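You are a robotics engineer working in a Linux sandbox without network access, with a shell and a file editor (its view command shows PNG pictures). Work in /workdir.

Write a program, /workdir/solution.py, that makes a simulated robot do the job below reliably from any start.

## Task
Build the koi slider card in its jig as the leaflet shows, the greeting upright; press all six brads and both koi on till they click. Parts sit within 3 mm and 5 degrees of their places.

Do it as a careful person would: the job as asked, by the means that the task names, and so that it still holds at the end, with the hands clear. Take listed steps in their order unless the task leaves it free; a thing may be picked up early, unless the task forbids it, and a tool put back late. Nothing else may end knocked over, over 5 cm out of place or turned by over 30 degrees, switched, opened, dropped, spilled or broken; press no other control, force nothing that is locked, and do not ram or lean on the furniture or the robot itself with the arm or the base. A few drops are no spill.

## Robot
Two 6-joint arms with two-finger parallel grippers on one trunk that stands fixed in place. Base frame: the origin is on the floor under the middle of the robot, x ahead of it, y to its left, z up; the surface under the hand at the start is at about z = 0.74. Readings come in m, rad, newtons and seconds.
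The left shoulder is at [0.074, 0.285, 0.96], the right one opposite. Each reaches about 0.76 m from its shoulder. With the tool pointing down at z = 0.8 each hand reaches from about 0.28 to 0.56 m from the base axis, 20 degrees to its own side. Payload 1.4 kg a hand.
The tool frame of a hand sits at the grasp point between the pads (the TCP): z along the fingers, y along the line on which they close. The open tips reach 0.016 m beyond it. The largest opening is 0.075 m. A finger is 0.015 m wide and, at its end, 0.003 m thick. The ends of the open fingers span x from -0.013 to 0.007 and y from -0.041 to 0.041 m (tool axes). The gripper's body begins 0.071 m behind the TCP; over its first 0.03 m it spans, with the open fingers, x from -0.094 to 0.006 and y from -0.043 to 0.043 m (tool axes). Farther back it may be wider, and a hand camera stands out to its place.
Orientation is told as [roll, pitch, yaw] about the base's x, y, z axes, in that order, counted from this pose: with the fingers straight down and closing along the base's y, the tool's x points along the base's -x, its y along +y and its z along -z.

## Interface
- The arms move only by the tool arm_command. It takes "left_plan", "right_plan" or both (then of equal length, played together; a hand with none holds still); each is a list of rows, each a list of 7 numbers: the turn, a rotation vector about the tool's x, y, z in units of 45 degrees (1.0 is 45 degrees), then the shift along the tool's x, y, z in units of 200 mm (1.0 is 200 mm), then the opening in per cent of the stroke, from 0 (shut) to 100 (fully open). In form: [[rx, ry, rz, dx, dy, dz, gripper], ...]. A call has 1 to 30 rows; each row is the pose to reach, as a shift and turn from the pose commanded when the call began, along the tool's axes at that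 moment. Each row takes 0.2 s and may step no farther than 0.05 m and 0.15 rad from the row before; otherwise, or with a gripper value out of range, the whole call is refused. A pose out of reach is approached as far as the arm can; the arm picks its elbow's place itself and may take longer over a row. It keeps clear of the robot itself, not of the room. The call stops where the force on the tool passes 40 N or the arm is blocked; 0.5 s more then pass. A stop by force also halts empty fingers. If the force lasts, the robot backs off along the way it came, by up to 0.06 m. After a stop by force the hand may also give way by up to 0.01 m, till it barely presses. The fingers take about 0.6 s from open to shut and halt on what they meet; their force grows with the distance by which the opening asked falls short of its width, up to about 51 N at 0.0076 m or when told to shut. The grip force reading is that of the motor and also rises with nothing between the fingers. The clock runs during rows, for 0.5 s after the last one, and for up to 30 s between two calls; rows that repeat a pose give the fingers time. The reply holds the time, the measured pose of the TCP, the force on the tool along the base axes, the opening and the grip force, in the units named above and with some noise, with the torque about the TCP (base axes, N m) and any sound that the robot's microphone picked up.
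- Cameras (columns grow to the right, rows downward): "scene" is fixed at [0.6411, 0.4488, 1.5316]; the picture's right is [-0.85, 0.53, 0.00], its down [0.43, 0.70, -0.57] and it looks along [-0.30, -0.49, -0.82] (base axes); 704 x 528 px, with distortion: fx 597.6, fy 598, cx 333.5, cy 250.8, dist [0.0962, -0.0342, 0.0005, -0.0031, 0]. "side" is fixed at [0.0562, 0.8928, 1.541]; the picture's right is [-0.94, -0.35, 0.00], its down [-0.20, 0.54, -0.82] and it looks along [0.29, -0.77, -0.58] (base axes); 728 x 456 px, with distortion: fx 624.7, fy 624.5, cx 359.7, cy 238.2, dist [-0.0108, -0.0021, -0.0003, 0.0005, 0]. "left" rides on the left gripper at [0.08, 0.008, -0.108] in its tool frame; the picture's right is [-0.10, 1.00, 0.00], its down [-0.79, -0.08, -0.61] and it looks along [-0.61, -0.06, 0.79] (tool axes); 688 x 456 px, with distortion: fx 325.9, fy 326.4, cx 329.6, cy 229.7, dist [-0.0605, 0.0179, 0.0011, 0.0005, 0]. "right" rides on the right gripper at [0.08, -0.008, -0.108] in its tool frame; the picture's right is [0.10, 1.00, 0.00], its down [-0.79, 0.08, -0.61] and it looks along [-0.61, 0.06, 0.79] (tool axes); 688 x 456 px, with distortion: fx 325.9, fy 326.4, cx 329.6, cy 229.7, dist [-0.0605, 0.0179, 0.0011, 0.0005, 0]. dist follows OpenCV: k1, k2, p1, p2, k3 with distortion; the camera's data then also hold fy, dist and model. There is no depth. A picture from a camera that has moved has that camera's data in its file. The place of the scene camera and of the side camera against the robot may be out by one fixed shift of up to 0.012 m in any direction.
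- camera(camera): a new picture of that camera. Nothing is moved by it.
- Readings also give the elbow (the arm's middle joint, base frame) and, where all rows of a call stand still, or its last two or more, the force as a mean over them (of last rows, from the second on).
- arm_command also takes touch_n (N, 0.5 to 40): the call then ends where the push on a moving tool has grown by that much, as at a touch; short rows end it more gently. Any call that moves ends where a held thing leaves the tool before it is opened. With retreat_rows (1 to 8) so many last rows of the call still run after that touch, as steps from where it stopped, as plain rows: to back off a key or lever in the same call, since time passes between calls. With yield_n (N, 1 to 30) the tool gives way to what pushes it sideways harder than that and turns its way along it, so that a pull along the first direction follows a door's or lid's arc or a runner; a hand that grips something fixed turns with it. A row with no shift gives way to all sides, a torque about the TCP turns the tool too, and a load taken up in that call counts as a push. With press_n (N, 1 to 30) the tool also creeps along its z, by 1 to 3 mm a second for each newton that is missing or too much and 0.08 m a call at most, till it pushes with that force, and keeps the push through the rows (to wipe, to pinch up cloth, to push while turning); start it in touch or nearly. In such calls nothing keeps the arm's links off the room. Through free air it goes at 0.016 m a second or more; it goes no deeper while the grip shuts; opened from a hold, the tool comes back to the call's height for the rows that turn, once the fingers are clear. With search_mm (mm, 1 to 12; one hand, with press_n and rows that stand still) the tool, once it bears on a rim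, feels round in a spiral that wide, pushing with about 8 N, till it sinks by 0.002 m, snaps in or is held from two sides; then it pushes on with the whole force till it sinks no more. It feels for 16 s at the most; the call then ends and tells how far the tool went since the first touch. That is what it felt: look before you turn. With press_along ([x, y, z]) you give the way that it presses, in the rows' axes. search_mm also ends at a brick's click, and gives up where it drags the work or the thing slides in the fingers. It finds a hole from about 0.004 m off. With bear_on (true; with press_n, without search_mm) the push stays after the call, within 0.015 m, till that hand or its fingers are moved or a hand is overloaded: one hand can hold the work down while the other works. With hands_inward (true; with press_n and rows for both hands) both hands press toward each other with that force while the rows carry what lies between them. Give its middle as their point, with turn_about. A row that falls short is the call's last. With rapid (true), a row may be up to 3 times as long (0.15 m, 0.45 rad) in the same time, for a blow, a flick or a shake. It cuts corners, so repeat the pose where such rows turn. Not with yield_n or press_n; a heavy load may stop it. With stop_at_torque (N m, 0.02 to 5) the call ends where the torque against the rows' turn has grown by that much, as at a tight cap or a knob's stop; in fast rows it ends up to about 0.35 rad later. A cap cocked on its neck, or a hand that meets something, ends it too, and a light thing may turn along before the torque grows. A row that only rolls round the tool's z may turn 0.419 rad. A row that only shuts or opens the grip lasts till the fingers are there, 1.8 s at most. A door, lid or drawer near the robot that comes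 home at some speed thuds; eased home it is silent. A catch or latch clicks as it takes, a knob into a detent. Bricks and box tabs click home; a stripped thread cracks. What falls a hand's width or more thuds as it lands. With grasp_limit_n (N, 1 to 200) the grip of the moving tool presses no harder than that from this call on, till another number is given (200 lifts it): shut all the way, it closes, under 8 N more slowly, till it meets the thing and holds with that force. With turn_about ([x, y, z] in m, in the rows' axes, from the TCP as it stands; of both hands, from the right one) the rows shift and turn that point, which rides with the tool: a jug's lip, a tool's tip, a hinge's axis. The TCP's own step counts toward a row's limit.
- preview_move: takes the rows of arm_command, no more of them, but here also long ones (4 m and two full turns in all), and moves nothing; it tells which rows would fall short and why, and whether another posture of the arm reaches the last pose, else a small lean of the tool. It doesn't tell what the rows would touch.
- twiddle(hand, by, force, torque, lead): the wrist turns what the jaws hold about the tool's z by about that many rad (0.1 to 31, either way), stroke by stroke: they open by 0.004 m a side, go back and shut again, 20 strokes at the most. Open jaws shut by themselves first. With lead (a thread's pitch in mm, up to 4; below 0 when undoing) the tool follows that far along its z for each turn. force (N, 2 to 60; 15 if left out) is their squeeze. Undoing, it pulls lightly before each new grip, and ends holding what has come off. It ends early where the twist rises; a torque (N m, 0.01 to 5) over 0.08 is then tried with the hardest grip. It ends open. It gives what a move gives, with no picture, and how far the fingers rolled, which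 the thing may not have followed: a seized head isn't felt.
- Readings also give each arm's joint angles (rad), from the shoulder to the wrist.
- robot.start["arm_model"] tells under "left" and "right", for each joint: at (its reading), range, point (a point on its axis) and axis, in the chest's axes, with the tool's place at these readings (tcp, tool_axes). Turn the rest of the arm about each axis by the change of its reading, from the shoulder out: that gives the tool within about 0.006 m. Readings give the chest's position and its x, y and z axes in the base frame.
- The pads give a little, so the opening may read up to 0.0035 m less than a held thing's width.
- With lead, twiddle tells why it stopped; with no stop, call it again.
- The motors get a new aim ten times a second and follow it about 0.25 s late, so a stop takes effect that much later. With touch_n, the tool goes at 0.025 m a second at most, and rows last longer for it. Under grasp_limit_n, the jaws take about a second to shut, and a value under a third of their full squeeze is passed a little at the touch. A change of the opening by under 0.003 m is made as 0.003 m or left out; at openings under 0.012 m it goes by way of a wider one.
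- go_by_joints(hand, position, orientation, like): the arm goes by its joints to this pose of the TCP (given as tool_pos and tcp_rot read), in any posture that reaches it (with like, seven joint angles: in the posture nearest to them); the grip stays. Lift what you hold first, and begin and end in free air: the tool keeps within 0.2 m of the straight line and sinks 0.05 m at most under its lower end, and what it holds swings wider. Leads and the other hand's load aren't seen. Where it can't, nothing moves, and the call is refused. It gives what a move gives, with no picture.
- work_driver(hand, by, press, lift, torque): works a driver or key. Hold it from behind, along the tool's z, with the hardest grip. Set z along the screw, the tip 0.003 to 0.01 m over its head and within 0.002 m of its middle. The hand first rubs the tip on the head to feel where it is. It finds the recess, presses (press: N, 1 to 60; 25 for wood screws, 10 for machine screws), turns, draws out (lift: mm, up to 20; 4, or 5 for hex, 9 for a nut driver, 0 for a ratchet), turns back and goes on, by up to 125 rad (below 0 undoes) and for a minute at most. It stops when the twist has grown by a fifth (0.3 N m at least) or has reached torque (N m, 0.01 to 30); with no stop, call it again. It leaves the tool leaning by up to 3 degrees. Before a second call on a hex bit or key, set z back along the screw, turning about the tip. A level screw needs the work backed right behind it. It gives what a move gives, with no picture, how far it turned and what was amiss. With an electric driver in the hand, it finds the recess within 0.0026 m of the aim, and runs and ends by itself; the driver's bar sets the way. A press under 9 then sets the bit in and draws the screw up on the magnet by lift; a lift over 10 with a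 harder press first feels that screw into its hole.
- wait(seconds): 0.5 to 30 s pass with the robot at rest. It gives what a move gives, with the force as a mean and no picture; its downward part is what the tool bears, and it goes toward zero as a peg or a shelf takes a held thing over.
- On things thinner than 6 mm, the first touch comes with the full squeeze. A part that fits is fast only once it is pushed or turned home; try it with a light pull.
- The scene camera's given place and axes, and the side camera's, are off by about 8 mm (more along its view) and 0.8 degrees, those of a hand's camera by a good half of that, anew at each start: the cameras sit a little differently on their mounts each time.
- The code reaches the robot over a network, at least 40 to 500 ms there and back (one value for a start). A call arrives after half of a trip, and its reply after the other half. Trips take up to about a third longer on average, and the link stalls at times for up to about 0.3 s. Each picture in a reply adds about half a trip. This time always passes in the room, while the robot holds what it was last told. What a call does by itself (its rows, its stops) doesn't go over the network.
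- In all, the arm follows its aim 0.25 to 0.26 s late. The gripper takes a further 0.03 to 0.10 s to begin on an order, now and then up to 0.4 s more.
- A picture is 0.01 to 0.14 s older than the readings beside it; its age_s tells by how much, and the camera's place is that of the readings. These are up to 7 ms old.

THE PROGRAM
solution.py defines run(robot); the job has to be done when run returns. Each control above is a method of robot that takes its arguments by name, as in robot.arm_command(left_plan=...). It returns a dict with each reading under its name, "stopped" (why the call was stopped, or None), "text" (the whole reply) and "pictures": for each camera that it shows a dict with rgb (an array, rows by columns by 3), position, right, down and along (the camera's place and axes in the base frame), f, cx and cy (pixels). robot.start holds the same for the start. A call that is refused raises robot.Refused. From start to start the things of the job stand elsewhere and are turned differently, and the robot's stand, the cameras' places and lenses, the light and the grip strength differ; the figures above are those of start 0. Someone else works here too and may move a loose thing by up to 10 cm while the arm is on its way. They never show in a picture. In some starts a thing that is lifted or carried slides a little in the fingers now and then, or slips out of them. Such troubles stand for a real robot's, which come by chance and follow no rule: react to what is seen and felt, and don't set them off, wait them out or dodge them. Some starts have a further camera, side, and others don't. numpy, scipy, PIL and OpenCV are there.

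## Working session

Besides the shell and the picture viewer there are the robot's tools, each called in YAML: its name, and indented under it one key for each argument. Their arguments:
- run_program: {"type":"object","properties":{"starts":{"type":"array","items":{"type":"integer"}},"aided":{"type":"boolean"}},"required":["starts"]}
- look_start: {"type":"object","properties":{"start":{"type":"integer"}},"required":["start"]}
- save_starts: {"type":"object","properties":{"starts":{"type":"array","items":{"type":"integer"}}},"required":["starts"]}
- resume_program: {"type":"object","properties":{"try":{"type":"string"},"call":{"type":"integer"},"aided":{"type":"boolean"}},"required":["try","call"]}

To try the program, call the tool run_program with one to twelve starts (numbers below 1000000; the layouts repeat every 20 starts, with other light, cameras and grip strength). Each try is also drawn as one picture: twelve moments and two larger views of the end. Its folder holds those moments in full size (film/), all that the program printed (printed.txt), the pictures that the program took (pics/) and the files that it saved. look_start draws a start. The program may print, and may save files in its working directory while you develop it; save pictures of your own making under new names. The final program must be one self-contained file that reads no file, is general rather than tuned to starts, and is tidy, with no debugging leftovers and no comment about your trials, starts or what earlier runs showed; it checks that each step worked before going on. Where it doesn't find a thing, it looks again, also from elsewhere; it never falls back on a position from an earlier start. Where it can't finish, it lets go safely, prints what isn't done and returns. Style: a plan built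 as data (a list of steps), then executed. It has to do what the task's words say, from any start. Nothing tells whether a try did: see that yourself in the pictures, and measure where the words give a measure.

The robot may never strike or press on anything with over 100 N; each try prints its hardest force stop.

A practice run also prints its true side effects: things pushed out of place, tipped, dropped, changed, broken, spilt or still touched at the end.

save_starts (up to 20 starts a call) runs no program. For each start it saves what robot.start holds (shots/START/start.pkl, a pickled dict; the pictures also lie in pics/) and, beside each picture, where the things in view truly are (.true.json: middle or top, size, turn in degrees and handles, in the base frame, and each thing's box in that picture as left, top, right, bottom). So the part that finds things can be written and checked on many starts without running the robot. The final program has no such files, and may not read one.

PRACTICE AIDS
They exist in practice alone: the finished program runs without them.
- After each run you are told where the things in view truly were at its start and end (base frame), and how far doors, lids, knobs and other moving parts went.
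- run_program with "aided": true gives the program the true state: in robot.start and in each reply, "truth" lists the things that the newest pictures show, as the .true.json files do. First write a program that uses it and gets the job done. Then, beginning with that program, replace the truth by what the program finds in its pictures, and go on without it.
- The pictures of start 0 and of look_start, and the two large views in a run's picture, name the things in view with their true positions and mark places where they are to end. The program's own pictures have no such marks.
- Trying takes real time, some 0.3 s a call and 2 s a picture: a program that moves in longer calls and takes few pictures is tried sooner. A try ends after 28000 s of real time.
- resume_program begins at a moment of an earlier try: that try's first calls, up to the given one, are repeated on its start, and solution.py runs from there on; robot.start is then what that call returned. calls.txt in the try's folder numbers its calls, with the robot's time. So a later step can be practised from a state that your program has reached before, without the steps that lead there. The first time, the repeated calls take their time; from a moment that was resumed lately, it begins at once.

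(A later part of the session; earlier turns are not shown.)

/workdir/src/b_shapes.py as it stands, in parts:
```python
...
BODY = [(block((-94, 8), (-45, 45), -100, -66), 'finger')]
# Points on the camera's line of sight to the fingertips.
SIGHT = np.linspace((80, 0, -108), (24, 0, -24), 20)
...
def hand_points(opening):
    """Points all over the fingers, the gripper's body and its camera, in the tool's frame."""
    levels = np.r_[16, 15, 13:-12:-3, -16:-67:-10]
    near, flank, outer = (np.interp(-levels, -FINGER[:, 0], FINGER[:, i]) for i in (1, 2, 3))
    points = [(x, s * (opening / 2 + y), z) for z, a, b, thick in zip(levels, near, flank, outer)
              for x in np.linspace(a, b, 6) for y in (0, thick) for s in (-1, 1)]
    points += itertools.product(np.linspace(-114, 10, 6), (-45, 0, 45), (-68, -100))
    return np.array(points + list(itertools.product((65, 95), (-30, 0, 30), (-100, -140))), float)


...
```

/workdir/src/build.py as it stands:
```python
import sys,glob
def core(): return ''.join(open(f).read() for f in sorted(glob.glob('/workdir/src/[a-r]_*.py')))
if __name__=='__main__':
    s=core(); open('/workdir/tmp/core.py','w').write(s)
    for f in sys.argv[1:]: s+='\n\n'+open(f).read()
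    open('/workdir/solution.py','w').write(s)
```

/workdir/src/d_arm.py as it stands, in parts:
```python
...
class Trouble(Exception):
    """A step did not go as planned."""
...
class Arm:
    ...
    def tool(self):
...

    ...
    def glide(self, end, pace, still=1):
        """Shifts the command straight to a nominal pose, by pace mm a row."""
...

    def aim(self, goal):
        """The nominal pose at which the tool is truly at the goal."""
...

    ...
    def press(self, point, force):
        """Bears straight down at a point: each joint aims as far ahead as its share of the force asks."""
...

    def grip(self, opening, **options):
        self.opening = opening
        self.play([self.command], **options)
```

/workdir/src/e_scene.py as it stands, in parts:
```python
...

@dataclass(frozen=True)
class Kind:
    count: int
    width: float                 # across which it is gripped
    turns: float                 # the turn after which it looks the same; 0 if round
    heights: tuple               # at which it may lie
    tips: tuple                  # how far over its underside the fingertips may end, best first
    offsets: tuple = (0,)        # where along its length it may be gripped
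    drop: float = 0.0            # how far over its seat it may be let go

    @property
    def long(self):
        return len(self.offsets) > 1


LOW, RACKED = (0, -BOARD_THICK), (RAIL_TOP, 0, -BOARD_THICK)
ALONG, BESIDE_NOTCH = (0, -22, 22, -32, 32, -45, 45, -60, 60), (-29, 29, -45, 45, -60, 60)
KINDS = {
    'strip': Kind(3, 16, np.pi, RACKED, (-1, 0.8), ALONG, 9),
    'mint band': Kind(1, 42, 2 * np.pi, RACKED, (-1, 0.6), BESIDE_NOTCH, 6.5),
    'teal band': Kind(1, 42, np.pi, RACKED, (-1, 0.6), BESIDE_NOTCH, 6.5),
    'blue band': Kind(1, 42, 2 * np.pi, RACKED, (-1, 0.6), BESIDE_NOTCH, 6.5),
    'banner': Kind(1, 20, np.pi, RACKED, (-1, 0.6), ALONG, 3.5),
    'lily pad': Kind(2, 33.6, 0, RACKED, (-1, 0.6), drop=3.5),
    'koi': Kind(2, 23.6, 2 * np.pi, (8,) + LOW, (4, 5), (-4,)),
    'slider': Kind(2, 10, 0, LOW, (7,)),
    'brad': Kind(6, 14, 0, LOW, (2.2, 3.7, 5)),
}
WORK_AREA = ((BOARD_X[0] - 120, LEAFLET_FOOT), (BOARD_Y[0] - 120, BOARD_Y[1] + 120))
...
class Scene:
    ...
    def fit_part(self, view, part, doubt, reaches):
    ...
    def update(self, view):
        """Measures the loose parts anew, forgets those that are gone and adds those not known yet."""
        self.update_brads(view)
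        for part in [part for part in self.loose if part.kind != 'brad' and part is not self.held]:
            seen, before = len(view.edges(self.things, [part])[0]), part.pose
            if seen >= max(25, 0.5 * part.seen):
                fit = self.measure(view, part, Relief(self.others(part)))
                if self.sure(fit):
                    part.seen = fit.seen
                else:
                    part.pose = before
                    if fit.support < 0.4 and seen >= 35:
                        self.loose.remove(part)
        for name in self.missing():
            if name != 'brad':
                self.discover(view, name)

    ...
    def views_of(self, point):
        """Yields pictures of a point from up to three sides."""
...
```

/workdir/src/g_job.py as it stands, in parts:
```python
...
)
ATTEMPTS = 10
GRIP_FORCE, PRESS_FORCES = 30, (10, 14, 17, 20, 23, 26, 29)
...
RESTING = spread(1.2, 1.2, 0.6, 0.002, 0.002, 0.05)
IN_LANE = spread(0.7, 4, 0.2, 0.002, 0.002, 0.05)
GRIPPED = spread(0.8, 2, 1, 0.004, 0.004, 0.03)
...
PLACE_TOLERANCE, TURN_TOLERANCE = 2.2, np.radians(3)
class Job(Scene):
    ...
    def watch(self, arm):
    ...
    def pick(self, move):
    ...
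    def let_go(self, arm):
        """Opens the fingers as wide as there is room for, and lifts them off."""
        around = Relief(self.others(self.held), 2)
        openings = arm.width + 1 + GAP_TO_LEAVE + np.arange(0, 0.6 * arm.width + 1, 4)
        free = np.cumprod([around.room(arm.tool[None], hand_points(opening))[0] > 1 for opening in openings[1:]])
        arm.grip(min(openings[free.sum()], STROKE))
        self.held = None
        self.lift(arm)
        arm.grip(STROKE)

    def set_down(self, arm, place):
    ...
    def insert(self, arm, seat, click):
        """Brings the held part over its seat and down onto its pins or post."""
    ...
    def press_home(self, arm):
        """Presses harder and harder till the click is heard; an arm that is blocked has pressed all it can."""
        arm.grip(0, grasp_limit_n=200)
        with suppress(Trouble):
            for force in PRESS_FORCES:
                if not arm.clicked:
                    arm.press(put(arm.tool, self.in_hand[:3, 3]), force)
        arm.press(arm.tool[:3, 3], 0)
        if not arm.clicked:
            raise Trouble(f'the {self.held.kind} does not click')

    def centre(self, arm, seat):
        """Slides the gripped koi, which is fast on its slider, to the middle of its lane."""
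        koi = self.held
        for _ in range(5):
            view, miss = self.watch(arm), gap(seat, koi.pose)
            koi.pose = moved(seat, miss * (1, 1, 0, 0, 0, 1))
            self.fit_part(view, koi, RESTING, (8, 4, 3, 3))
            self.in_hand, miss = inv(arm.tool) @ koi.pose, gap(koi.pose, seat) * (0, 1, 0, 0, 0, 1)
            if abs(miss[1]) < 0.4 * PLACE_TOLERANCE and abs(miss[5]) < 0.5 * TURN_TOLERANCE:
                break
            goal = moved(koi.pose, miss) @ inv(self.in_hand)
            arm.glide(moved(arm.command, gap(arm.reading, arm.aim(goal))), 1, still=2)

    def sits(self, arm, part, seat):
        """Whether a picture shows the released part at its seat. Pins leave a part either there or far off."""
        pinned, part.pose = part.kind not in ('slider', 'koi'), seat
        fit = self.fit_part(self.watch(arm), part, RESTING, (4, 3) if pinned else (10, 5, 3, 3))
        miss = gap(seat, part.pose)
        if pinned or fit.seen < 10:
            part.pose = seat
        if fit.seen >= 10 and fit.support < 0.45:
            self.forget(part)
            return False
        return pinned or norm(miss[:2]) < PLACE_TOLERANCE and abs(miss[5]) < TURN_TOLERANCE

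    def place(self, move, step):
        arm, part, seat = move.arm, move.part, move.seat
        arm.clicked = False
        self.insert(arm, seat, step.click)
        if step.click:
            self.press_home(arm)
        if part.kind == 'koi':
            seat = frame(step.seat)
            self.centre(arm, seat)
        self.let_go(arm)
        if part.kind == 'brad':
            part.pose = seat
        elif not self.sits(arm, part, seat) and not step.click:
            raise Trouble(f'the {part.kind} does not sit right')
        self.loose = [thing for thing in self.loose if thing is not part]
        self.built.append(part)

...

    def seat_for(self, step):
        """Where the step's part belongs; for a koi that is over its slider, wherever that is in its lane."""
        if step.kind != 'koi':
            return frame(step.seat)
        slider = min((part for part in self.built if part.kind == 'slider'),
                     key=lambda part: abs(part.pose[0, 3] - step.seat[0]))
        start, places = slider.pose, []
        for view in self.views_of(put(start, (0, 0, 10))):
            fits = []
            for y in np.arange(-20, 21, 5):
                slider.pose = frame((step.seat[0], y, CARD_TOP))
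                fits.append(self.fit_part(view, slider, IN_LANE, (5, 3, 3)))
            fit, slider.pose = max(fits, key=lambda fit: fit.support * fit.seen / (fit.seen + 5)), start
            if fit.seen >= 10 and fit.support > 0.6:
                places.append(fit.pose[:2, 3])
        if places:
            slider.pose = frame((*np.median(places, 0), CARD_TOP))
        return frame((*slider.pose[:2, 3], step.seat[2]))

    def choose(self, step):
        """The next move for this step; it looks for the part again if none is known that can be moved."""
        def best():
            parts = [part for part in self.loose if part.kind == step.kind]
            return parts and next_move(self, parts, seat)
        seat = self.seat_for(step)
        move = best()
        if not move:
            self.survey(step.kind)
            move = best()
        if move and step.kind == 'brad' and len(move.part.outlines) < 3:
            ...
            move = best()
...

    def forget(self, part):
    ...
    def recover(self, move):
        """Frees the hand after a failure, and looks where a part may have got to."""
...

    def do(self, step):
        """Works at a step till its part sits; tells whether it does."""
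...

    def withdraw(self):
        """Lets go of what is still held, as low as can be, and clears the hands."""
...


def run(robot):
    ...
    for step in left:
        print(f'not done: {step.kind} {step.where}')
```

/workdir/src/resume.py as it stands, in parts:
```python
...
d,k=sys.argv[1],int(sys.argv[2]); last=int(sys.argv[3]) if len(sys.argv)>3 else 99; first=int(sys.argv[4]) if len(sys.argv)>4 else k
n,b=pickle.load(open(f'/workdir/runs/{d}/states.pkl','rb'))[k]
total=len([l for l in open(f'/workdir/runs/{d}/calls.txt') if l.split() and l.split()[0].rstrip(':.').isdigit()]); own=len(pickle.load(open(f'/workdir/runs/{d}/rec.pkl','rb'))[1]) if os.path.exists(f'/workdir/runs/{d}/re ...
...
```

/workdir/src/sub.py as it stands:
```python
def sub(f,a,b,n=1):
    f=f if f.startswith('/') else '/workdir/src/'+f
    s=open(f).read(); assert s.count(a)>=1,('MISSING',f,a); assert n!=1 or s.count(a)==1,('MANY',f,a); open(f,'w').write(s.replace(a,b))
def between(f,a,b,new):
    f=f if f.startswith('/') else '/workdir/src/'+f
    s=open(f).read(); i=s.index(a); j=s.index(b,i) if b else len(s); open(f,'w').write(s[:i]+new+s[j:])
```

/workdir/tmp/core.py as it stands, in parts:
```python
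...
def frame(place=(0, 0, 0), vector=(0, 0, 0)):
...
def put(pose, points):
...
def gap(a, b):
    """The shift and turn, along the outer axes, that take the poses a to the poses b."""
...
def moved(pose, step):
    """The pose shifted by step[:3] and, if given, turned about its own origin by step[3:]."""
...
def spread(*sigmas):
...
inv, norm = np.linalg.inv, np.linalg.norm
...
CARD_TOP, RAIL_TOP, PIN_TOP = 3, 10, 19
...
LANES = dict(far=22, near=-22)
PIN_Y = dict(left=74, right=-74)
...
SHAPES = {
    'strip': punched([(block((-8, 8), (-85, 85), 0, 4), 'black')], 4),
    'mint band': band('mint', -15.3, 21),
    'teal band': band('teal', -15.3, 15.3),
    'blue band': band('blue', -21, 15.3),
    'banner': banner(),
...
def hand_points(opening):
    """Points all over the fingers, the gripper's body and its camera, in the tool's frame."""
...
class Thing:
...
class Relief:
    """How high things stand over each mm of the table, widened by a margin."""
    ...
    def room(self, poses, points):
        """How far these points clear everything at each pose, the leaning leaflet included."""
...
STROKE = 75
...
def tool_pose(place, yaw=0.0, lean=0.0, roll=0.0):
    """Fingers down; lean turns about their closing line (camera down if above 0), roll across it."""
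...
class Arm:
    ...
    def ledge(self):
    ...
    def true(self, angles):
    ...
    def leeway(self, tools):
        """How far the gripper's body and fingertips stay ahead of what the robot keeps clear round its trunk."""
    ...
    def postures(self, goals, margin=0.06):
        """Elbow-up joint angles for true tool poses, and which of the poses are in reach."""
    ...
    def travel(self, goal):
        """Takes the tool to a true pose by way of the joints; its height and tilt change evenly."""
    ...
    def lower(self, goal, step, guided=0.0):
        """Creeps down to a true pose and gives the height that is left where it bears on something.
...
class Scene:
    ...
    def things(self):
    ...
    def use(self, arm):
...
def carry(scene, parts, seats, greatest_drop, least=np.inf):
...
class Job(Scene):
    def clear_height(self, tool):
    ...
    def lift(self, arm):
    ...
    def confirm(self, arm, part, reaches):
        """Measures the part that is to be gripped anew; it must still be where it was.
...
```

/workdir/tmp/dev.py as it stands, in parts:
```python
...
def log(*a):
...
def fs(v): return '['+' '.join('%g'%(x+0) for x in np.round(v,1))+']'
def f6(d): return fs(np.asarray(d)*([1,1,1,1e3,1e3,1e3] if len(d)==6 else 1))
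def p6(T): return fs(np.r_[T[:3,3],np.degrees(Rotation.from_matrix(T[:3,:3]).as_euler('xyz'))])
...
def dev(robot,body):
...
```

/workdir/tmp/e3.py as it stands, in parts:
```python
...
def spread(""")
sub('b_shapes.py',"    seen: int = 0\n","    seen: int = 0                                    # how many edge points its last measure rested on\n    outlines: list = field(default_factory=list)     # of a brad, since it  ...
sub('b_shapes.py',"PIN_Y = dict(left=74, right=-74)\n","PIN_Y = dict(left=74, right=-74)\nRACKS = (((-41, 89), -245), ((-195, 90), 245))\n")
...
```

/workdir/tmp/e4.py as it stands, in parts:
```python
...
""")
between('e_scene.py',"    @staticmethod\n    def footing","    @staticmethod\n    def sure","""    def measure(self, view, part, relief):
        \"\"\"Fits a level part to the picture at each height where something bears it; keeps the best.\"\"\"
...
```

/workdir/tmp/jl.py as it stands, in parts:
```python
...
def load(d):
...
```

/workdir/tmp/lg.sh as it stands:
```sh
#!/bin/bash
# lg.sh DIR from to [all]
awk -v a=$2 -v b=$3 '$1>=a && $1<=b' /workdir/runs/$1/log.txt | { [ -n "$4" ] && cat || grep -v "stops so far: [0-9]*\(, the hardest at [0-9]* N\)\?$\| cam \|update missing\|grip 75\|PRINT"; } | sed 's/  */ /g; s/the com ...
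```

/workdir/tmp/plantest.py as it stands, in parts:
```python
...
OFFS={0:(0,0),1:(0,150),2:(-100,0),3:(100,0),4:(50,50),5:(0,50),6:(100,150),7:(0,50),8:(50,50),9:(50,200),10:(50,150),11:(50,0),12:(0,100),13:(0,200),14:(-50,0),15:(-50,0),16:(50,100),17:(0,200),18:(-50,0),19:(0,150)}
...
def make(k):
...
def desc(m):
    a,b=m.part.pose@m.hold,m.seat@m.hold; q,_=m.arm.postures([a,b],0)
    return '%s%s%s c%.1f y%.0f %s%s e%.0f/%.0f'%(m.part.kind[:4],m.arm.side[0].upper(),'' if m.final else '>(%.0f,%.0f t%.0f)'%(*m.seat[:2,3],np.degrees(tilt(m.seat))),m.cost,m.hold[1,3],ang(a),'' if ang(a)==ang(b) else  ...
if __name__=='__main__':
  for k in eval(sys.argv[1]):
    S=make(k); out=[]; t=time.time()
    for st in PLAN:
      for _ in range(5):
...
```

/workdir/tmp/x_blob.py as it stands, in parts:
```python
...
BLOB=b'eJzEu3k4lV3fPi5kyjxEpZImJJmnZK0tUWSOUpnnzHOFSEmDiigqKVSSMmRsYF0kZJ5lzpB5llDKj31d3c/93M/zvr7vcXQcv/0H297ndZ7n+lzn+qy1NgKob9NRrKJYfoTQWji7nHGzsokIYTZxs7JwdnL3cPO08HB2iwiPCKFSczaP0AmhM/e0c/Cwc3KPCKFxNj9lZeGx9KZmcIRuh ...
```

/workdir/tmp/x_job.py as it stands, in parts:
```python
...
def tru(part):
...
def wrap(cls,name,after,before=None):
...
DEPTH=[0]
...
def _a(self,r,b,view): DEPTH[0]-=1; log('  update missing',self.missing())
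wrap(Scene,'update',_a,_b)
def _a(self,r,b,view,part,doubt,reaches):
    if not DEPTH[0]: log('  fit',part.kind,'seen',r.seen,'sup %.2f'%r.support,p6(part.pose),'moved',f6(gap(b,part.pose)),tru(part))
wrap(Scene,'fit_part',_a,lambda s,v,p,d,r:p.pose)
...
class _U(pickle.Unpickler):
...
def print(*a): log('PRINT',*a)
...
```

```bash
cd /workdir/src; cat > /tmp/e1.py <<'EOF'
from sub import *
sub('e_scene.py',"(8,) + LOW, (4, 5), (-4,))","(8,) + LOW, (5.5,), (-4,))")
sub('g_job.py',"IN_LANE = spread(0.7, 4,","IN_LANE = spread(1.2, 4,")
sub('g_job.py',"hand_points(opening))[0] > 1 for","hand_points(opening))[0] > 0 for")
between('g_job.py',"@dataclass(frozen=True)\nclass Step","ATTEMPTS =",'''@dataclass(frozen=True)
class Step:
    action: str                  # 'lay', 'press' till it clicks, or 'straighten' what is already on
    kind: str
    where: str
    seat: tuple

    def __str__(self):
        return f'{self.action} {self.kind} {self.where}'


def pin(row, end, height):
    return ROWS[row], PIN_Y[end], height


PLAN = (
    [Step('lay', 'strip', f'on the {row} pins', (x, 0, CARD_TOP)) for row, x in ROWS.items()]
    + [Step('lay', 'slider', f'in the {lane} lane', (x, 0, CARD_TOP)) for lane, x in LANES.items()]
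    + [Step('lay', f'{colour} band', f'on the {row} strip', (ROWS[row], 0, 7))
       for colour, row in (('mint', 'far'), ('teal', 'middle'), ('blue', 'near'))]
    + [Step('lay', 'lily pad', f'on the far {end} pin', pin('far', end, 10)) for end in PIN_Y]
    + [Step('lay', 'banner', 'on the near pins', (ROWS['near'], 0, 10))]
    + [Step('press', 'brad', f'on the {row} {end} pin', pin(row, end, 10 if row == 'middle' else 13))
       for row in ROWS for end in PIN_Y]
    + [Step(action, 'koi', f'on the {lane} slider', (x, 0, 10))
       for action in ('press', 'straighten') for lane, x in LANES.items()]
)
''')
between('g_job.py',"    def centre(self, arm, seat):","    # Steps",'''    def centre(self, arm, seat):
        """Slides and turns the gripped koi, which is fast on its slider, to its place in the lane."""
        koi = self.held
        for _ in range(5):
            view, miss = self.watch(arm), gap(seat, koi.pose)
            koi.pose = moved(seat, miss * (1, 1, 0, 0, 0, 1))
            self.fit_part(view, koi, RESTING, (8, 4, 3, 3))
            self.in_hand, miss = inv(arm.tool) @ koi.pose, gap(koi.pose, seat) * (0, 1, 0, 0, 0, 1)
            if abs(miss[1]) < 0.4 * PLACE_TOLERANCE and abs(miss[5]) < 0.5 * TURN_TOLERANCE:
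                break
            goal = moved(koi.pose, miss) @ inv(self.in_hand)
            arm.glide(moved(arm.command, gap(arm.reading, arm.aim(goal))), 1, still=2)
        arm.relax()

    def sits(self, arm, part, seat):
        """Whether a picture shows the released part at its seat. Pins leave a part either there or far off."""
        pinned, part.pose = part.kind != 'slider', seat
        fit = self.fit_part(self.watch(arm), part, RESTING, (4, 3) if pinned else (10, 5, 3, 3))
        if pinned or fit.seen < 10:
            part.pose = seat
        if fit.seen >= 10 and fit.support < 0.45:
            self.forget(part)
            return False
        return norm(gap(seat, part.pose)[:2]) < PLACE_TOLERANCE

    def place(self, move, step):
        arm, part, seat, pressed = move.arm, move.part, move.seat, step.action == 'press'
        arm.clicked = False
        self.insert(arm, seat, pressed)
        if pressed:
            self.press_home(arm)
        if part.kind == 'koi':
            self.centre(arm, frame(step.seat))
        self.let_go(arm)
        if part.kind == 'brad':
            part.pose = seat
        if not pressed and not self.sits(arm, part, seat):
            raise Trouble(f'the {part.kind} does not sit right')
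        self.loose = [thing for thing in self.loose if thing is not part]
        self.built.append(part)

''')
between('g_job.py',"    def seat_for(self, step):","    def choose(self, step):",'''    def locate(self, kind, seat):
        """Finds, from up to three sides, where along the seat's lane the slider or the koi on it is."""
        part = min((part for part in self.built if part.kind == kind), key=lambda part: abs(part.pose[0, 3] - seat[0]))
        start, found = part.pose, []
        lane = frame((seat[0], 0, CARD_TOP if kind == 'slider' else seat[2]))
        spins = np.radians((0, -12, 12, -24, 24) if kind == 'koi' else (0,))
        for view in self.views_of(put(start, (0, 0, 10))):
            fits = []
            for y, spin in itertools.product(np.arange(-20, 21, 5), spins):
                part.pose = moved(lane, (0, y, 0, 0, 0, spin))
                fits.append(self.fit_part(view, part, IN_LANE, (5, 3, 3)))
            fit, part.pose = max(fits, key=lambda fit: fit.support * fit.seen / (fit.seen + 5)), start
            if fit.seen >= 10 and fit.support > 0.55:
                found.append(gap(lane, fit.pose) * (1, 1, 0, 0, 0, 1))
        if found:
            part.pose = moved(lane, np.median(found, 0))
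        return part

    def seat_for(self, step):
        """Where the step's part belongs; for a koi that is over its slider, wherever that is in its lane."""
        if step.kind != 'koi':
            return frame(step.seat)
        return frame((*self.locate('slider', step.seat).pose[:2, 3], step.seat[2]))

''')
sub('g_job.py',"""        self.loose.remove(part)
        self.lost = part.pose""","""        self.loose = [thing for thing in self.loose if thing is not part]
        self.lost = part.pose""")
between('g_job.py',"    def do(self, step):","    def withdraw",'''    def mount(self, step):
        """Works at a step till its part sits; tells whether it does."""
        failed, searches = None, 0
        for _ in range(ATTEMPTS):
            try:
                if failed:
                    self.recover(failed)
                    failed = None
                failed = move = self.choose(step)
                if not move:
                    searches += 1
                    if searches == 2:
                        break
                    continue
                self.pick(move)
                if move.final:
                    self.place(move, step)
                    return True
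                self.set_down(move.arm, move.seat)
                failed = None
            except Trouble as trouble:
                print(f'{step}: {trouble}')
        return False

    def straighten(self, step):
        """Grips a mounted koi again for as long as the pictures show it off its place; tells whether it sits."""
        seat = frame(step.seat)
        for _ in range(ATTEMPTS // 2):
            try:
                koi = self.locate('koi', step.seat)
                miss = gap(seat, koi.pose)
                if abs(miss[1]) < PLACE_TOLERANCE and abs(miss[5]) < TURN_TOLERANCE:
                    return True
                move = carry(self, [koi], [seat], 0)
                if not move:
                    break
                self.pick(move)
                self.centre(move.arm, seat)
            except Trouble as trouble:
                print(f'{step}: {trouble}')
            self.let_go(self.working)
        return False

    def do(self, step):
        return self.straighten(step) if step.action == 'straighten' else self.mount(step)

''')
sub('g_job.py',"print(f'not done: {step.kind} {step.where}')","print(f'not done: {step}')")
sub('g_job.py',"        arm.press(arm.tool[:3, 3], 0)\n","        arm.relax()\n")
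sub('d_arm.py',"    def grip(self, opening","""    def relax(self):
        self.glide(self.reading, 8)

    def grip(self, opening""")
EOF
PYTHONPATH=. python3 /tmp/e1.py; grep -n "def let_go" -A 12 g_job.py; python3 resume.py 031_start117 18
```

```text
142:    def let_go(self, arm):
143-        """Opens the fingers as wide as there is room for, and lifts them off."""
144-        around = Relief(self.others(self.held), 2)
145-        openings = arm.width + 1 + GAP_TO_LEAVE + np.arange(0, 0.6 * arm.width + 1, 4)
146-        free = np.cumprod([around.room(arm.tool[None], hand_points(opening))[0] > 0 for opening in openings[1:]])
147-        arm.grip(min(openings[free.sum()], STROKE))
148-        self.held = None
149-        self.lift(arm)
150-        arm.grip(STROKE)
151-
152-    def set_down(self, arm, place):
153-        part = self.held
154-        self.carry_to(arm, place)
resume at call 991 1203 1203
```

```bash
cd /workdir/src; cat > /tmp/e1.py <<'EOF'
from sub import *
between('g_job.py',"    def locate(self, kind, seat):","    def choose(self, step):",'''    def in_lane(self, kind, step):
        return min((part for part in self.built if part.kind == kind),
                   key=lambda part: abs(part.pose[0, 3] - step.seat[0]))

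    def locate(self, part, step):
        """Finds, from up to three sides, where along the step's lane a slider or its koi is; tells whether it did."""
        start, found = part.pose, []
        lane = frame((*step.seat[:2], step.seat[2] if part.kind == 'koi' else CARD_TOP))
        spins = np.radians((0, -12, 12, -24, 24) if part.kind == 'koi' else (0,))
        for view in self.views_of(put(start, (0, 0, 10))):
            fits = []
            for y, spin in itertools.product(np.arange(-20, 21, 5), spins):
                part.pose = moved(lane, (0, y, 0, 0, 0, spin))
                fits.append(self.fit_part(view, part, IN_LANE, (5, 3, 3)))
            fit, part.pose = max(fits, key=lambda fit: fit.support * fit.seen / (fit.seen + 5)), start
            if fit.seen >= 10 and fit.support > 0.55:
                found.append(gap(lane, fit.pose) * (1, 1, 0, 0, 0, 1))
        if found:
            part.pose = moved(lane, np.median(found, 0))
        return bool(found)

    def seat_for(self, step):
        """Where the step's part belongs; for a koi that is over its slider, wherever that is in its lane."""
        if step.kind != 'koi':
            return frame(step.seat)
        slider = self.in_lane('slider', step)
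        self.locate(slider, step)
        return frame((*slider.pose[:2, 3], step.seat[2]))

''')
sub('g_job.py',"""        seat = frame(step.seat)
        for _ in range(ATTEMPTS // 2):
            try:
                koi = self.locate('koi', step.seat)
""","""        koi, seat = self.in_lane('koi', step), frame(step.seat)
        for _ in range(ATTEMPTS // 2):
            try:
                if not self.locate(koi, step):
                    raise Trouble('the koi is not in sight')
""")
sub('/workdir/tmp/dev.py',"def f6(d)","def f6(d)")
sub('/workdir/tmp/x_job.py',"wrap(Scene,'update',_a,_b)","""wrap(Scene,'update',_a,_b)
def _a(self,r,b,part,step): DEPTH[0]-=1; log('  located',r,part.kind,p6(part.pose),tru(part))
wrap(Job,'locate',_a,_b)""") if "wrap(Scene,'update',_a,_b)" in open('/workdir/tmp/x_job.py').read() else print('in dev')
EOF
PYTHONPATH=. python3 /tmp/e1.py; python3 resume.py 031_start117 18; cat /workdir/runs/031_start117/calls.txt | head -3; ls /workdir/runs/031_start117 /workdir
```

```text
resume at call 991 1203 1203
1 5.8 s arm_command
2 9.0 s arm_command
3 12.3 s arm_command
/workdir:
pics
runs
shots
solution.py
src
start0
tmp

/workdir/runs/031_start117:
calls.txt
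film
film.png
log.txt
pics
printed.txt
rec.pkl
solution.py
states.pkl
```

resume_program:
  try: "runs/031_start117"
  call: 991
  aided: true

```text
start 117: the program ran to its end; ended at 1802 s after 77 calls; force stops 0; side effects: none; picture: runs/035_start117/film.png
truly, at the start (base frame, m): black spacer strip middle [0.559, -0.1, 0.761], turned -90.0 degrees; black spacer strip middle [0.511, -0.1, 0.761], turned -90.0 degrees; black spacer strip middle [0.463, -0.1, 0.761], turned -90.0 degrees; mint green inked band middle [0.472, 0.39, 0.76], turned -90.0 degrees; teal inked band middle [0.397, 0.39, 0.76], turned -90.0 degrees; blue inked band middle [0.547, 0.39, 0.76], turned -90.0 degrees; greeting banner middle [0.327, 0.39, 0.76], turned -90.0 degrees; lily pad middle [0.327, -0.045, 0.76], turned -90.0 degrees; white slider middle [0.377, 0.259, 0.755], turned 159.0 degrees; lily pad middle [0.327, -0.145, 0.76], turned -90.0 degrees; white slider middle [0.38, 0.2, 0.755], turned 20.0 degrees; orange koi middle [0.397, -0.042, 0.761], turned -90.0 degrees; orange koi middle [0.397, -0.142, 0.761], turned -90.0 degrees; gold brad middle [0.265, 0.445, 0.745], turned 126.0 degrees; gold brad middle [0.6, 0.134, 0.745], turned 14.0 degrees; gold brad middle [0.263, 0.292, 0.745], turned 45.0 degrees
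truly, at the end (base frame, m): black spacer strip middle [0.442, 0.146, 0.754], turned -90.0 degrees; black spacer strip middle [0.488, 0.145, 0.754], turned -90.0 degrees; black spacer strip middle [0.532, 0.146, 0.754], turned -90.0 degrees; mint green inked band middle [0.531, 0.146, 0.757], turned -90.0 degrees; teal inked band middle [0.488, 0.145, 0.757], turned -90.0 degrees; blue inked band middle [0.443, 0.145, 0.757], turned -90.0 degrees; greeting banner middle [0.443, 0.145, 0.76], turned -90.0 degrees; lily pad middle [0.532, 0.219, 0.76], turned -90.0 degrees; white slider middle [0.51, 0.146, 0.758], turned 96.0 degrees; lily pad middle [0.532, 0.071, 0.76], turned -91.0 degrees; white slider middle [0.463, 0.147, 0.758], turned -3.0 degrees; orange koi middle [0.51, 0.148, 0.764], turned -90.0 degrees; orange koi middle [0.463, 0.15, 0.764], turned -91.0 degrees; gold brad middle [0.443, 0.071, 0.768], turned 96.0 degrees; gold brad middle [0.487, 0.219, 0.765], turned -1.0 degrees; gold brad middle [0.531, 0.071, 0.768], turned -90.0 degrees
```

```bash
cd /workdir; tmp/lg.sh 035_start117 0 1300
```

```text
 0 ##### step 18 koi on the near slider
 7 located True slider [-23.3 -0.2 3 0 0 0] T [0.3 0.2 0] y-2 t0
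 7 === koi left at [-90.4 -291.2 8 0 0 -0.3] final cost 0.89 grip [-90.4 -289.3 30.1 0 -30 -90.3] seat [-23.3 -0.2 10 0 0 0] release [-23.3 1.7 32.1 0
 9 fit koi seen 120 sup 0.23 [-87.9 -291.8 8.2 0 0 -1.3] mv [2.5 -0.6 0.2 0 0.1 -17.5] T [1.8 -4.1 -0.2] y-91 t0
 23 located True slider [-23.4 0 3 0 0 0] T [0.4 0 0] y-2 t0
 23 === koi left at [-85.9 -296.2 8 0 0 -0.4] final cost 1.25 grip [-85.9 -294.3 30.1 0 -30 -90.4] seat [-23.4 0 10 0 0 0] release [-23.4 1.9 32.1 0 -
 25 fit koi seen 120 sup 0.92 [-86.4 -296.4 8.1 0 0 -1.1] mv [-0.5 -0.2 0.1 0 0 -12.5] T [0.4 0.5 -0.2] y-91 t0
 28 lower left 0.1 calls 3 miss [0.2 -0.4 -0.1 -3.5 -1.3 1] lag 5.0 Fz -0.1
 29 fit koi seen 120 sup 0.97 [-86.4 -296.4 8.2 0 0 -1.1] mv [0 0 0.1 -0.1 0 -0.2] T [0.3 0.5 -0.3] y-91 t0
 33 lower left 0.5 calls 4 miss [0.3 0.5 -0.5 0.9 3 -1.5] lag 5.1 Fz 0.7
 34 grip 0 width 21.7 force 27.6
 35 fit koi seen 120 sup 0.91 [-86.2 -296.3 8.8 0 0 -3.1] mv [0.2 0.1 -0.5 0.6 0.2 -34.1] T [0 0.4 0.2] y-93 t5
 39 fit koi seen 140 sup 0.73 [-24.7 0.3 40.3 0.4 0.2 0.1] mv [-0.2 0 0 0.1 0.2 1] T [-0.3 -0.2 -0.3] y-90 t5
 43 lower left 0.0 calls 4 miss [0.1 0.2 0 -0.1 3 1.2] lag 4.2 Fz 0.2
 44 fit koi seen 165 sup 0.73 [-23.5 -0.3 26 0 -0.2 -0.1] mv [0 0 -0.1 0.1 0.2 0.2] T [-0.5 -0.6 0] y-90 t4
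 55 lower left 1.6 calls 11 miss [-3.8 1.3 -1.6 10.1 17 -1.9] lag 13.6 Fz 4.4
 56 grip 0 width 21.4 force 54.3
 57 press 10 F [-1.6, 0.9, 8.1] tool [-20.6 0 31.6 1.4 -30.4 -89] w 21.4
 58 press 14 F [1.4, 0.3, 12.6] tool [-21.3 0.3 30.6 1.3 -30.2 -89] w 21.4
 59 >> heard: snap
 59 press 17 F [0.6, 1.2, 16.1] tool [-23.2 1.4 28.6 1.2 -29.8 -88.9] w 21.4
 61 fit koi seen 185 sup 0.62 [-23.6 -0.1 10.5 0 0 -0.8] mv [-0.1 -0.8 0.5 0.1 0 -8.6] T [0.6 2.2 1.5] y-91 t2
 63 grip 39.4 width 39.4 force 0.0
 65 ##### step 19 koi on the far slider
 71 located True koi [23.4 0.2 10 0 0 0.3] T [-0.4 -0.1 1] y-90 t0
 71 ##### step 20 koi on the near slider
 77 located True koi [-23.2 2.1 10 0 0 -0.5] T [-0.8 -0.1 1] y-91 t0
 77 cpu 17 real 1166
```

```bash
cd /workdir/src; cat > /tmp/e1.py <<'EOF'
from sub import *
sub('e_scene.py',"(8,) + LOW, (5.5,), (-4,))","(8,) + LOW, (5,), (-4,))")
sub('g_job.py',"gap(koi.pose, seat) * (0, 1, 0, 0, 0, 1)","gap(koi.pose, seat) * (1, 1, 0, 0, 0, 1)")
sub('g_job.py',"if abs(miss[1]) < 0.4 * PLACE_TOLERANCE and","if norm(miss[:2]) < 0.5 * PLACE_TOLERANCE and")
sub('g_job.py',"if abs(miss[1]) < PLACE_TOLERANCE and","if norm(miss[:2]) < PLACE_TOLERANCE and")
sub('b_shapes.py',"""    return np.array(points + list(itertools.product((65, 95), (-30, 0, 30), (-100, -140))), float)""",
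"""    points += [(x, y, z) for x, z in CAMERA_CASE for y in range(-30, 31, 10)]
    return np.array(points, float)""")
sub('b_shapes.py',"# Points on the camera's line","""CAMERA_CASE = ((63, -95), (80, -95), (97, -95), (104, -104), (111, -113), (77, -140))     # x and z of its outline
# Points on the camera's line""")
EOF
PYTHONPATH=. python3 /tmp/e1.py; python3 build.py; cd ../tmp; grep -h "brad" ../runs/027_start3/log.txt ../runs/027_start6/log.txt | grep known | cut -c1-120; python3 - <<'EOF'
import pickle,numpy as np
from scipy.spatial.transform import Rotation
for k in (3,6):
    for n,p in pickle.load(open(f'found_{k}.pkl','rb')):
        if n in('brad','slider'): print(k,n,p[:3,3].round(1),p[:3,2].round(2))
import json,glob
for k in (3,6):
    T={}
    for f in glob.glob(f'../shots/{k}/pics/*.true.json'):
        for t in json.load(open(f))['things']:
            if 'brad' in t['name']: T[tuple(t['centre'])]=t
    for t in T.values(): print(k,{a:b for a,b in t.items() if a!='box'})
EOF
```

```text
 44    known brad [-190.2 71.2 0 0 0 0] 54 
 44    known brad [98.3 110.1 0 0 0 0] 61 TRUE-est [-0.3 -0.1 -0.2] y8 t0
 44    known brad [-223.9 -32.4 -9 0 0 0] 62 
 44    known brad [-208.4 43.2 0 0 0 0] 62 TRUE-est [0.4 -0.2 -0.2] y-100 t0
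 44    known brad [-221 -105.1 -9 0 0 0] 59 TRUE-est [0 0.1 -0.2] y24 t0
 45    known brad [72.5 122.2 0 0 0 0] 61 TRUE-est [-0.5 -0.2 -0.2] y-29 t0
 45    known brad [-128.3 45.4 0 0 0 0] 42 
 45    known brad [-223.3 281.7 -9 0 0 0] 63 TRUE-est [1.3 -0.7 -0.3] y147 t0
 45    known brad [-143.3 -119 0 0 0 0] 62 
 45    known brad [-227.8 -96.9 -9 0 0 0] 62 TRUE-est [0.8 -2.1 -0.2] y1 t180
3 slider [-117.2  -39.8    0. ] [-0.  0.  1.]
3 slider [-117.3   39.8   -0. ] [0. 0. 1.]
3 brad [101.  -38.7  -2. ] [ 1. -0.  0.]
3 brad [-208.1   43.     0. ] [0. 0. 1.]
3 brad [-190.2   71.     0. ] [0. 0. 1.]
3 brad [ 97.7 110.    0. ] [0. 0. 1.]
3 brad [-223.6  -32.1   -9. ] [0. 0. 1.]
3 brad [-220.8 -104.9   -9. ] [0. 0. 1.]
6 brad [-128.1   45.8    0. ] [0. 0. 1.]
6 brad [-222.9  281.6   -9. ] [0. 0. 1.]
6 slider [-117.1  -39.9   -0. ] [0. 0. 1.]
6 slider [-114.2  122.2   -0. ] [0. 0. 1.]
6 brad [ 72.4 122.    0. ] [0. 0. 1.]
6 brad [ 109.1 -133.7   -9. ] [0. 0. 1.]
6 brad [-227.9  -99.5    2.5] [ 0. -0. -1.]
6 brad [-143.4 -119.3    0. ] [0. 0. 1.]
3 {'name': 'gold brad', 'centre': [0.366, -0.16, 0.745], 'size': [0.014, 0.014, 0.011], 'yaw': 24.0, 'tilt': 0, 'foot_top_z': [0.74, 0.751]}
3 {'name': 'gold brad', 'centre': [0.685, 0.055, 0.754], 'size': [0.014, 0.014, 0.011], 'yaw': 8.0, 'tilt': 0, 'foot_top_z': [0.749, 0.76]}
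3 {'name': 'gold brad', 'centre': [0.379, -0.012, 0.754], 'size': [0.014, 0.014, 0.011], 'yaw': -100.0, 'tilt': 0, 'foot_top_z': [0.749, 0.76]}
6 {'name': 'gold brad', 'centre': [0.659, 0.217, 0.754], 'size': [0.014, 0.014, 0.011], 'yaw': -29.0, 'tilt': 0, 'foot_top_z': [0.749, 0.76]}
6 {'name': 'gold brad', 'centre': [0.365, 0.376, 0.745], 'size': [0.014, 0.014, 0.011], 'yaw': 147.0, 'tilt': 0, 'foot_top_z': [0.74, 0.751]}
6 {'name': 'gold brad', 'centre': [0.36, -0.004, 0.745], 'size': [0.014, 0.014, 0.011], 'yaw': 1.0, 'tilt': 180, 'foot_top_z': [0.74, 0.751]}
```

```bash
cd /workdir/tmp; cat > explore.py <<'EOF'
from plantest import *
def built(S):
    for st in PLAN[:11]:
        S.built.append(Thing(st.kind,SHAPES[st.kind],frame(st.seat)))
def explore(k,pose,full=True):
    S=make(k); S.loose=[]
    if full: built(S)
    R=Relief(S.things+[S.arms[0].ledge()],1)
    pts=np.vstack([hand_points(14+m) for m in (0,8)])
    rows=[]
    for lean,roll in itertools.product(range(-40,56,5),range(-28,29,4)):
        T=[];meta=[]
        for yaw in range(-180,180,10):
            o=tool_pose((0,0,0),*np.radians([yaw,lean,roll]))
            skew=abs(o[:3,1]@pose[:3,2])
            if skew>0.47: continue
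            for h,(px,pz) in itertools.product((2,4.5,7),((4.5,14),(1,14),(-3,14),(-6,11))):
                g=put(pose,(0,0,h)); t=moved(o,g-o[:3,:3]@(px,0,pz)); T.append(t); meta.append((yaw,lean,roll,np.degrees(np.arcsin(skew)),h,px))
        if not T: continue
        T=np.array(T); room=R.room(T,pts); ok=room>0.4
        T=T[ok]; meta=np.array(meta)[ok]; room=room[ok]
        if not len(T): continue
        for ai,arm in enumerate(S.arms):
            w=T[:,:3,3]-240*T[:,:3,2]-44*T[:,:3,0]-put(arm.base,arm.points[1]); near=(norm(w,axis=1)<545)&(arm.leeway(T)>-35)
            if near.any():
                q,re=arm.postures(T[near],0.0); lw=arm.leeway(T[near])
                rows+=[(ai,*m,r,a[2],np.minimum(a-arm.limits[:,0],arm.limits[:,1]-a)[[0,1,3,4,5]].min(),l) for m,r,a,x,l in zip(meta[near],room[near],q,re,lw) if x]
    return np.array(rows)
np.set_printoptions(precision=2,suppress=True,linewidth=170)
C={'3side':(3,frame((101,-38.7,-2),(0,np.pi/2,0))),'3up':(3,frame((98,110,0))),'6a':(6,frame((109,-134,-9))),'6b':(6,frame((72.4,122,0))),'10':(10,frame((120.7,-89.2,-9))),
 '2':(2,frame((-218.4,24.7,-9))),'12up':(12,frame((-218,-3.6,-9))),'12side':(12,frame((-210.7,29.1,-2),(0,-np.pi/2,0)))}
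if __name__=='__main__':
  for n in sys.argv[1:]:
    t=time.time(); r=explore(*C[n]); print(n,len(r),'%.0fs'%(time.time()-t),' arm yaw lean roll skew h px room elbow slack leeway')
    if not len(r): continue
    for lim in (0,8,12,16,20,24,28):
        s=r[(r[:,4]<=lim+.5)&(r[:,9]>0.04)]
        if len(s): print(' skew<=',lim,len(s),s[(np.minimum(s[:,8],1.0)+0.003*np.minimum(s[:,10],10)-0.001*abs(s[:,2:4]).sum(1)).argmax()])
EOF
OMP_NUM_THREADS=1 python3 explore.py 3side 3up 6a 6b > o1.txt & OMP_NUM_THREADS=1 python3 explore.py 10 2 12up 12side; wait; cat o1.txt
```

```text
10 47 18s  arm yaw lean roll skew h px room elbow slack leeway
 skew<= 0 4 [  1.    20.    45.     0.     0.     7.     1.     2.01   0.67   0.66 339.83]
 skew<= 8 19 [  1.    20.    45.     4.     4.     7.     1.     1.08   0.7    0.68 342.93]
 skew<= 12 28 [  1.    10.    45.    12.    12.     7.     4.5    1.73   0.76   0.7  345.88]
 skew<= 16 47 [  1.    10.    45.    16.    16.     7.     4.5    0.85   0.81   0.72 347.47]
 skew<= 20 47 [  1.    10.    45.    16.    16.     7.     4.5    0.85   0.81   0.72 347.47]
 skew<= 24 47 [  1.    10.    45.    16.    16.     7.     4.5    0.85   0.81   0.72 347.47]
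 skew<= 28 47 [  1.    10.    45.    16.    16.     7.     4.5    0.85   0.81   0.72 347.47]
2 0 18s  arm yaw lean roll skew h px room elbow slack leeway
12up 80 18s  arm yaw lean roll skew h px room elbow slack leeway
 skew<= 0 20 [ 0.    0.    0.    0.    0.    7.   -3.    2.    1.93  0.93 63.  ]
 skew<= 8 57 [ 0.    0.    0.    0.    0.    7.   -3.    2.    1.93  0.93 63.  ]
 skew<= 12 65 [ 0.    0.    0.    0.    0.    7.   -3.    2.    1.93  0.93 63.  ]
 skew<= 16 67 [ 0.    0.    0.    0.    0.    7.   -3.    2.    1.93  0.93 63.  ]
 skew<= 20 71 [ 0.    0.    0.    0.    0.    7.   -3.    2.    1.93  0.93 63.  ]
 skew<= 24 71 [ 0.    0.    0.    0.    0.    7.   -3.    2.    1.93  0.93 63.  ]
 skew<= 28 71 [ 0.    0.    0.    0.    0.    7.   -3.    2.    1.93  0.93 63.  ]
12side 54 6s  arm yaw lean roll skew h px room elbow slack leeway
 skew<= 0 18 [ 0.    0.    0.    0.    0.    7.   -3.    2.    2.05  0.98 63.3 ]
 skew<= 8 18 [ 0.    0.    0.    0.    0.    7.   -3.    2.    2.05  0.98 63.3 ]
 skew<= 12 41 [ 0.    0.    0.    0.    0.    7.   -3.    2.    2.05  0.98 63.3 ]
 skew<= 16 41 [ 0.    0.    0.    0.    0.    7.   -3.    2.    2.05  0.98 63.3 ]
 skew<= 20 42 [ 0.    0.    0.    0.    0.    7.   -3.    2.    2.05  0.98 63.3 ]
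 skew<= 24 42 [ 0.    0.    0.    0.    0.    7.   -3.    2.    2.05  0.98 63.3 ]
 skew<= 28 42 [ 0.    0.    0.    0.    0.    7.   -3.    2.    2.05  0.98 63.3 ]
3side 0 6s  arm yaw lean roll skew h px room elbow slack leeway
3up 82 18s  arm yaw lean roll skew h px room elbow slack leeway
 skew<= 0 13 [  0.   -10.    50.     0.     0.     7.     1.     1.72   0.9    0.77 355.12]
 skew<= 8 58 [  0.   -10.    50.    -8.     8.     7.     4.5    2.04   0.94   0.79 360.37]
 skew<= 12 68 [  0.   -10.    50.    -8.     8.     7.     4.5    2.04   0.94   0.79 360.37]
 skew<= 16 82 [  0.   -10.    50.    -8.     8.     7.     4.5    2.04   0.94   0.79 360.37]
 skew<= 20 82 [  0.   -10.    50.    -8.     8.     7.     4.5    2.04   0.94   0.79 360.37]
 skew<= 24 82 [  0.   -10.    50.    -8.     8.     7.     4.5    2.04   0.94   0.79 360.37]
 skew<= 28 82 [  0.   -10.    50.    -8.     8.     7.     4.5    2.04   0.94   0.79 360.37]
6a 0 17s  arm yaw lean roll skew h px room elbow slack leeway
6b 1051 20s  arm yaw lean roll skew h px room elbow slack leeway
 skew<= 0 145 [  0.   -20.    35.     0.     0.     7.    -3.     0.41   1.03   0.9  360.74]
 skew<= 8 587 [  0.   -20.    35.     0.     0.     7.    -3.     0.41   1.03   0.9  360.74]
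 skew<= 12 726 [  0.   -20.    35.     0.     0.     7.    -3.     0.41   1.03   0.9  360.74]
 skew<= 16 894 [  0.   -20.    35.     0.     0.     7.    -3.     0.41   1.03   0.9  360.74]
 skew<= 20 1013 [  0.   110.   -10.   -20.    20.     7.    -3.     0.59   1.05   0.07 346.62]
 skew<= 24 1013 [  0.   110.   -10.   -20.    20.     7.    -3.     0.59   1.05   0.07 346.62]
 skew<= 28 1013 [  0.   110.   -10.   -20.    20.     7.    -3.     0.59   1.05   0.07 346.62]
```

```bash
cd /workdir/tmp; sed -i "s/for st in PLAN:/for st in PLAN[:19]:/; s/\*np.degrees(q\[:,2\]))/*(100*q[:,2]))/" plantest.py; (OMP_NUM_THREADS=1 timeout 560 python3 plantest.py '[3]' > o1.txt &) ; OMP_NUM_THREADS=1 timeout 560 python3 plantest.py '[6]' | tr '|' '\n'; sleep 5; cat o1.txt | tr '|' '\n'
```

```text
6 259s striL c3.5 y30 l40 r18 e69/103 
 striR c3.3 y-66 l30 r-18 e124/84 
 striR>(-33,-225 t0) c2.3 y-28 l30 r-18 e69/161 
 striR c2.2 y-32 l50 r-0 e110/84 
 slidL c0.8 y3 l30 r-0/l30 r0 e177/99 
 slidL c0.4 y4 l-20 r0/l-20 r-0 e119/89 
 mintL c4.3 y66 l30 r12 e99/72 
 tealL c1.5 y-24 l-20 r-6 e151/83 
 blue band NONE [ 61. 245.  10.] 
 lilyL c1.0 y2 l30 r-0/l30 r0 e128/99 
 lilyL c1.9 y9 l50 r0/l50 r-0 e140/101 
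 bannL c0.8 y-19 l-10 r-0/l-10 r0 e182/95 
 bradL c0.7 y2 l30 r0 e202/99 
 bradL c1.1 y6 l40 r0/l40 r-0 e187/90 
 bradL c0.5 y0 l20 r0 e236/97 
 bradL c1.0 y2 l30 r0 e75/87 
 bradL>(-175,35 t100) c5.2 y4 l-35 r0/l45 r-0 e161/239 
 bradL>(-175,35 t28) c1.2 y0 l-15 r-0/l47 r-0 e103/251 
 bradL c0.1 y-0 l-0 r0 e149/93 
 brad NONE [ 109. -134.   -9.] 
 koiL c2.3 y6 l50 r6 e130/74 
 koiR>(-175,35 t0) c1.0 y-8 l20 r-6 e163/96 
 koiL c0.5 y1 l-20 r-0/l-20 r0 e197/86
3 145s striR c2.5 y15 l-30 r18 e92/81 
 striR>(-175,-35 t0) c1.5 y-21 l0 r-0/l-0 r0 e92/158 
 striR c1.5 y15 l-30 r6 e96/84 
 striR c1.8 y17 l-20 r-0 e191/97 
 slidR c0.9 y-3 l30 r-0/l30 r0 e187/80 
 slidR c0.5 y5 l-30 r0 e103/89 
 mint band NONE [-14. 245.  10.] 
 tealR c2.6 y-68 l40 r-6 e90/98 
 blue band NONE [ 61. 245.  10.] 
 lilyR c1.9 y-5 l50 r0/l50 r-0 e259/111 
 lilyR c1.0 y-2 l30 r0/l30 r-0 e227/88 
 bannR c1.4 y-8 l40 r0 e87/107 
 bradL c1.2 y6 l40 r0/l40 r-0 e218/89 
 bradR c0.9 y-4 l30 r0 e202/87 
 bradL c0.9 y0 l30 r0 e147/86 
 bradR c1.2 y0 l40 r0 e258/157 
 bradL>(-175,140 t0) c1.7 y3 l50 r0 e93/247 
 bradL c0.5 y3 l-20 r0 e111/91 
 brad NONE [101. -39.  -2.] 
 koiR c2.6 y-14 l50 r-6 e154/70 
 koiR c0.6 y-11 l-30 r0 e110/90
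```

```bash
cd /workdir/tmp; cat > bases.py <<'EOF'
import sys,pickle,io,glob
from plantest import *
class U(pickle.Unpickler):
    def persistent_load(s,p): return None if p=='robot' else getattr(core,p)
def state(d,k):
    st=pickle.load(open(f'/workdir/runs/{d}/states.pkl','rb')); k=k if k in st else max(st)
    return U(io.BytesIO(st[k][1])).load()[0]
if __name__=='__main__':
  np.set_printoptions(precision=1,suppress=True)
  for d in sorted(glob.glob('../runs/031*')):
    d=d.split('/')[-1]; k=int(d.split('start')[1])%20; S=state(d,11)
    c=np.array([487+OFFS[k][0],-55+OFFS[k][1],749.])
    print(d,*[put(a.base,(165,0,785))+c-(165,0,785) for a in S.arms])
EOF
python3 bases.py; cat > x_exp3.py <<'EOF'
def resumed(robot):
    global S,OFF
    S,OFF=_U(io.BytesIO(zlib.decompress(base64.b64decode(BLOB)))).load()
    for t in S.things[1:]: t.solids=SHAPES[t.kind]
    brad=[p for p in S.loose if p.kind=='brad' and abs(p.pose[0,3]+159)<5][0]
    arm=S.arms[1]; S.use(arm); S.lift(arm); arm.opening=STROKE
    g=lambda tip: tool_pose(brad.pose[:3,3]+(0.85,0,16+tip))
    arm.travel(S.clear_height(g(5))); S.confirm(arm,brad,(12,6,3,3)); arm.opening=24
    for tip in (12,11,10,9,8,7,6,5):
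        arm.lower(g(tip),2); S.watch(arm); z=arm.tool[2,3]-16
        arm.grip(0,grasp_limit_n=30); w=arm.width; S.watch(arm)
        log('TIP %.1f %.1f width %.1f'%(z,arm.tool[2,3]-16,w),tru(brad)); arm.grip(24)
EOF
cd ../src; python3 resume.py 031_start118 11 99 11 ../tmp/x_exp3.py
```

```text
031_start100 [12.5 -0.5 -3.1] [-5.4 -3.4 -0.6]
031_start102 [-6.1 -3.   5.4] [-1.7  1.4  1.8]
031_start108 [ 4.9  3.  -1.3] [ 5.1 -6.9 -1.7]
031_start110 [-3.6 -1.6 -1.3] [18.  -0.1 -2.7]
031_start112 [ 7.1 -0.6 -0.6] [ 0.9 -2.7 -2.7]
031_start113 [-3.5  2.5  1.5] [ 4.   3.  -0.1]
031_start114 [-7.5  1.2  1.4] [-2.4  0.6 -0.9]
031_start115 [6.8 0.1 0.5] [16.1 -1.2 -3.6]
031_start116 [ 7.   3.  -3.6] [ 4.7 -2.9 -2. ]
031_start117 [ 5.1 -0.9  0. ] [ 9.9 -2.5 -0.1]
031_start118 [15.3  2.1 -4.3] [-4.4  0.9  3.1]
031_start119 [-0.1  2.7 -1.5] [-8.3  2.6 -1.5]
resume at call 456 880 880
```

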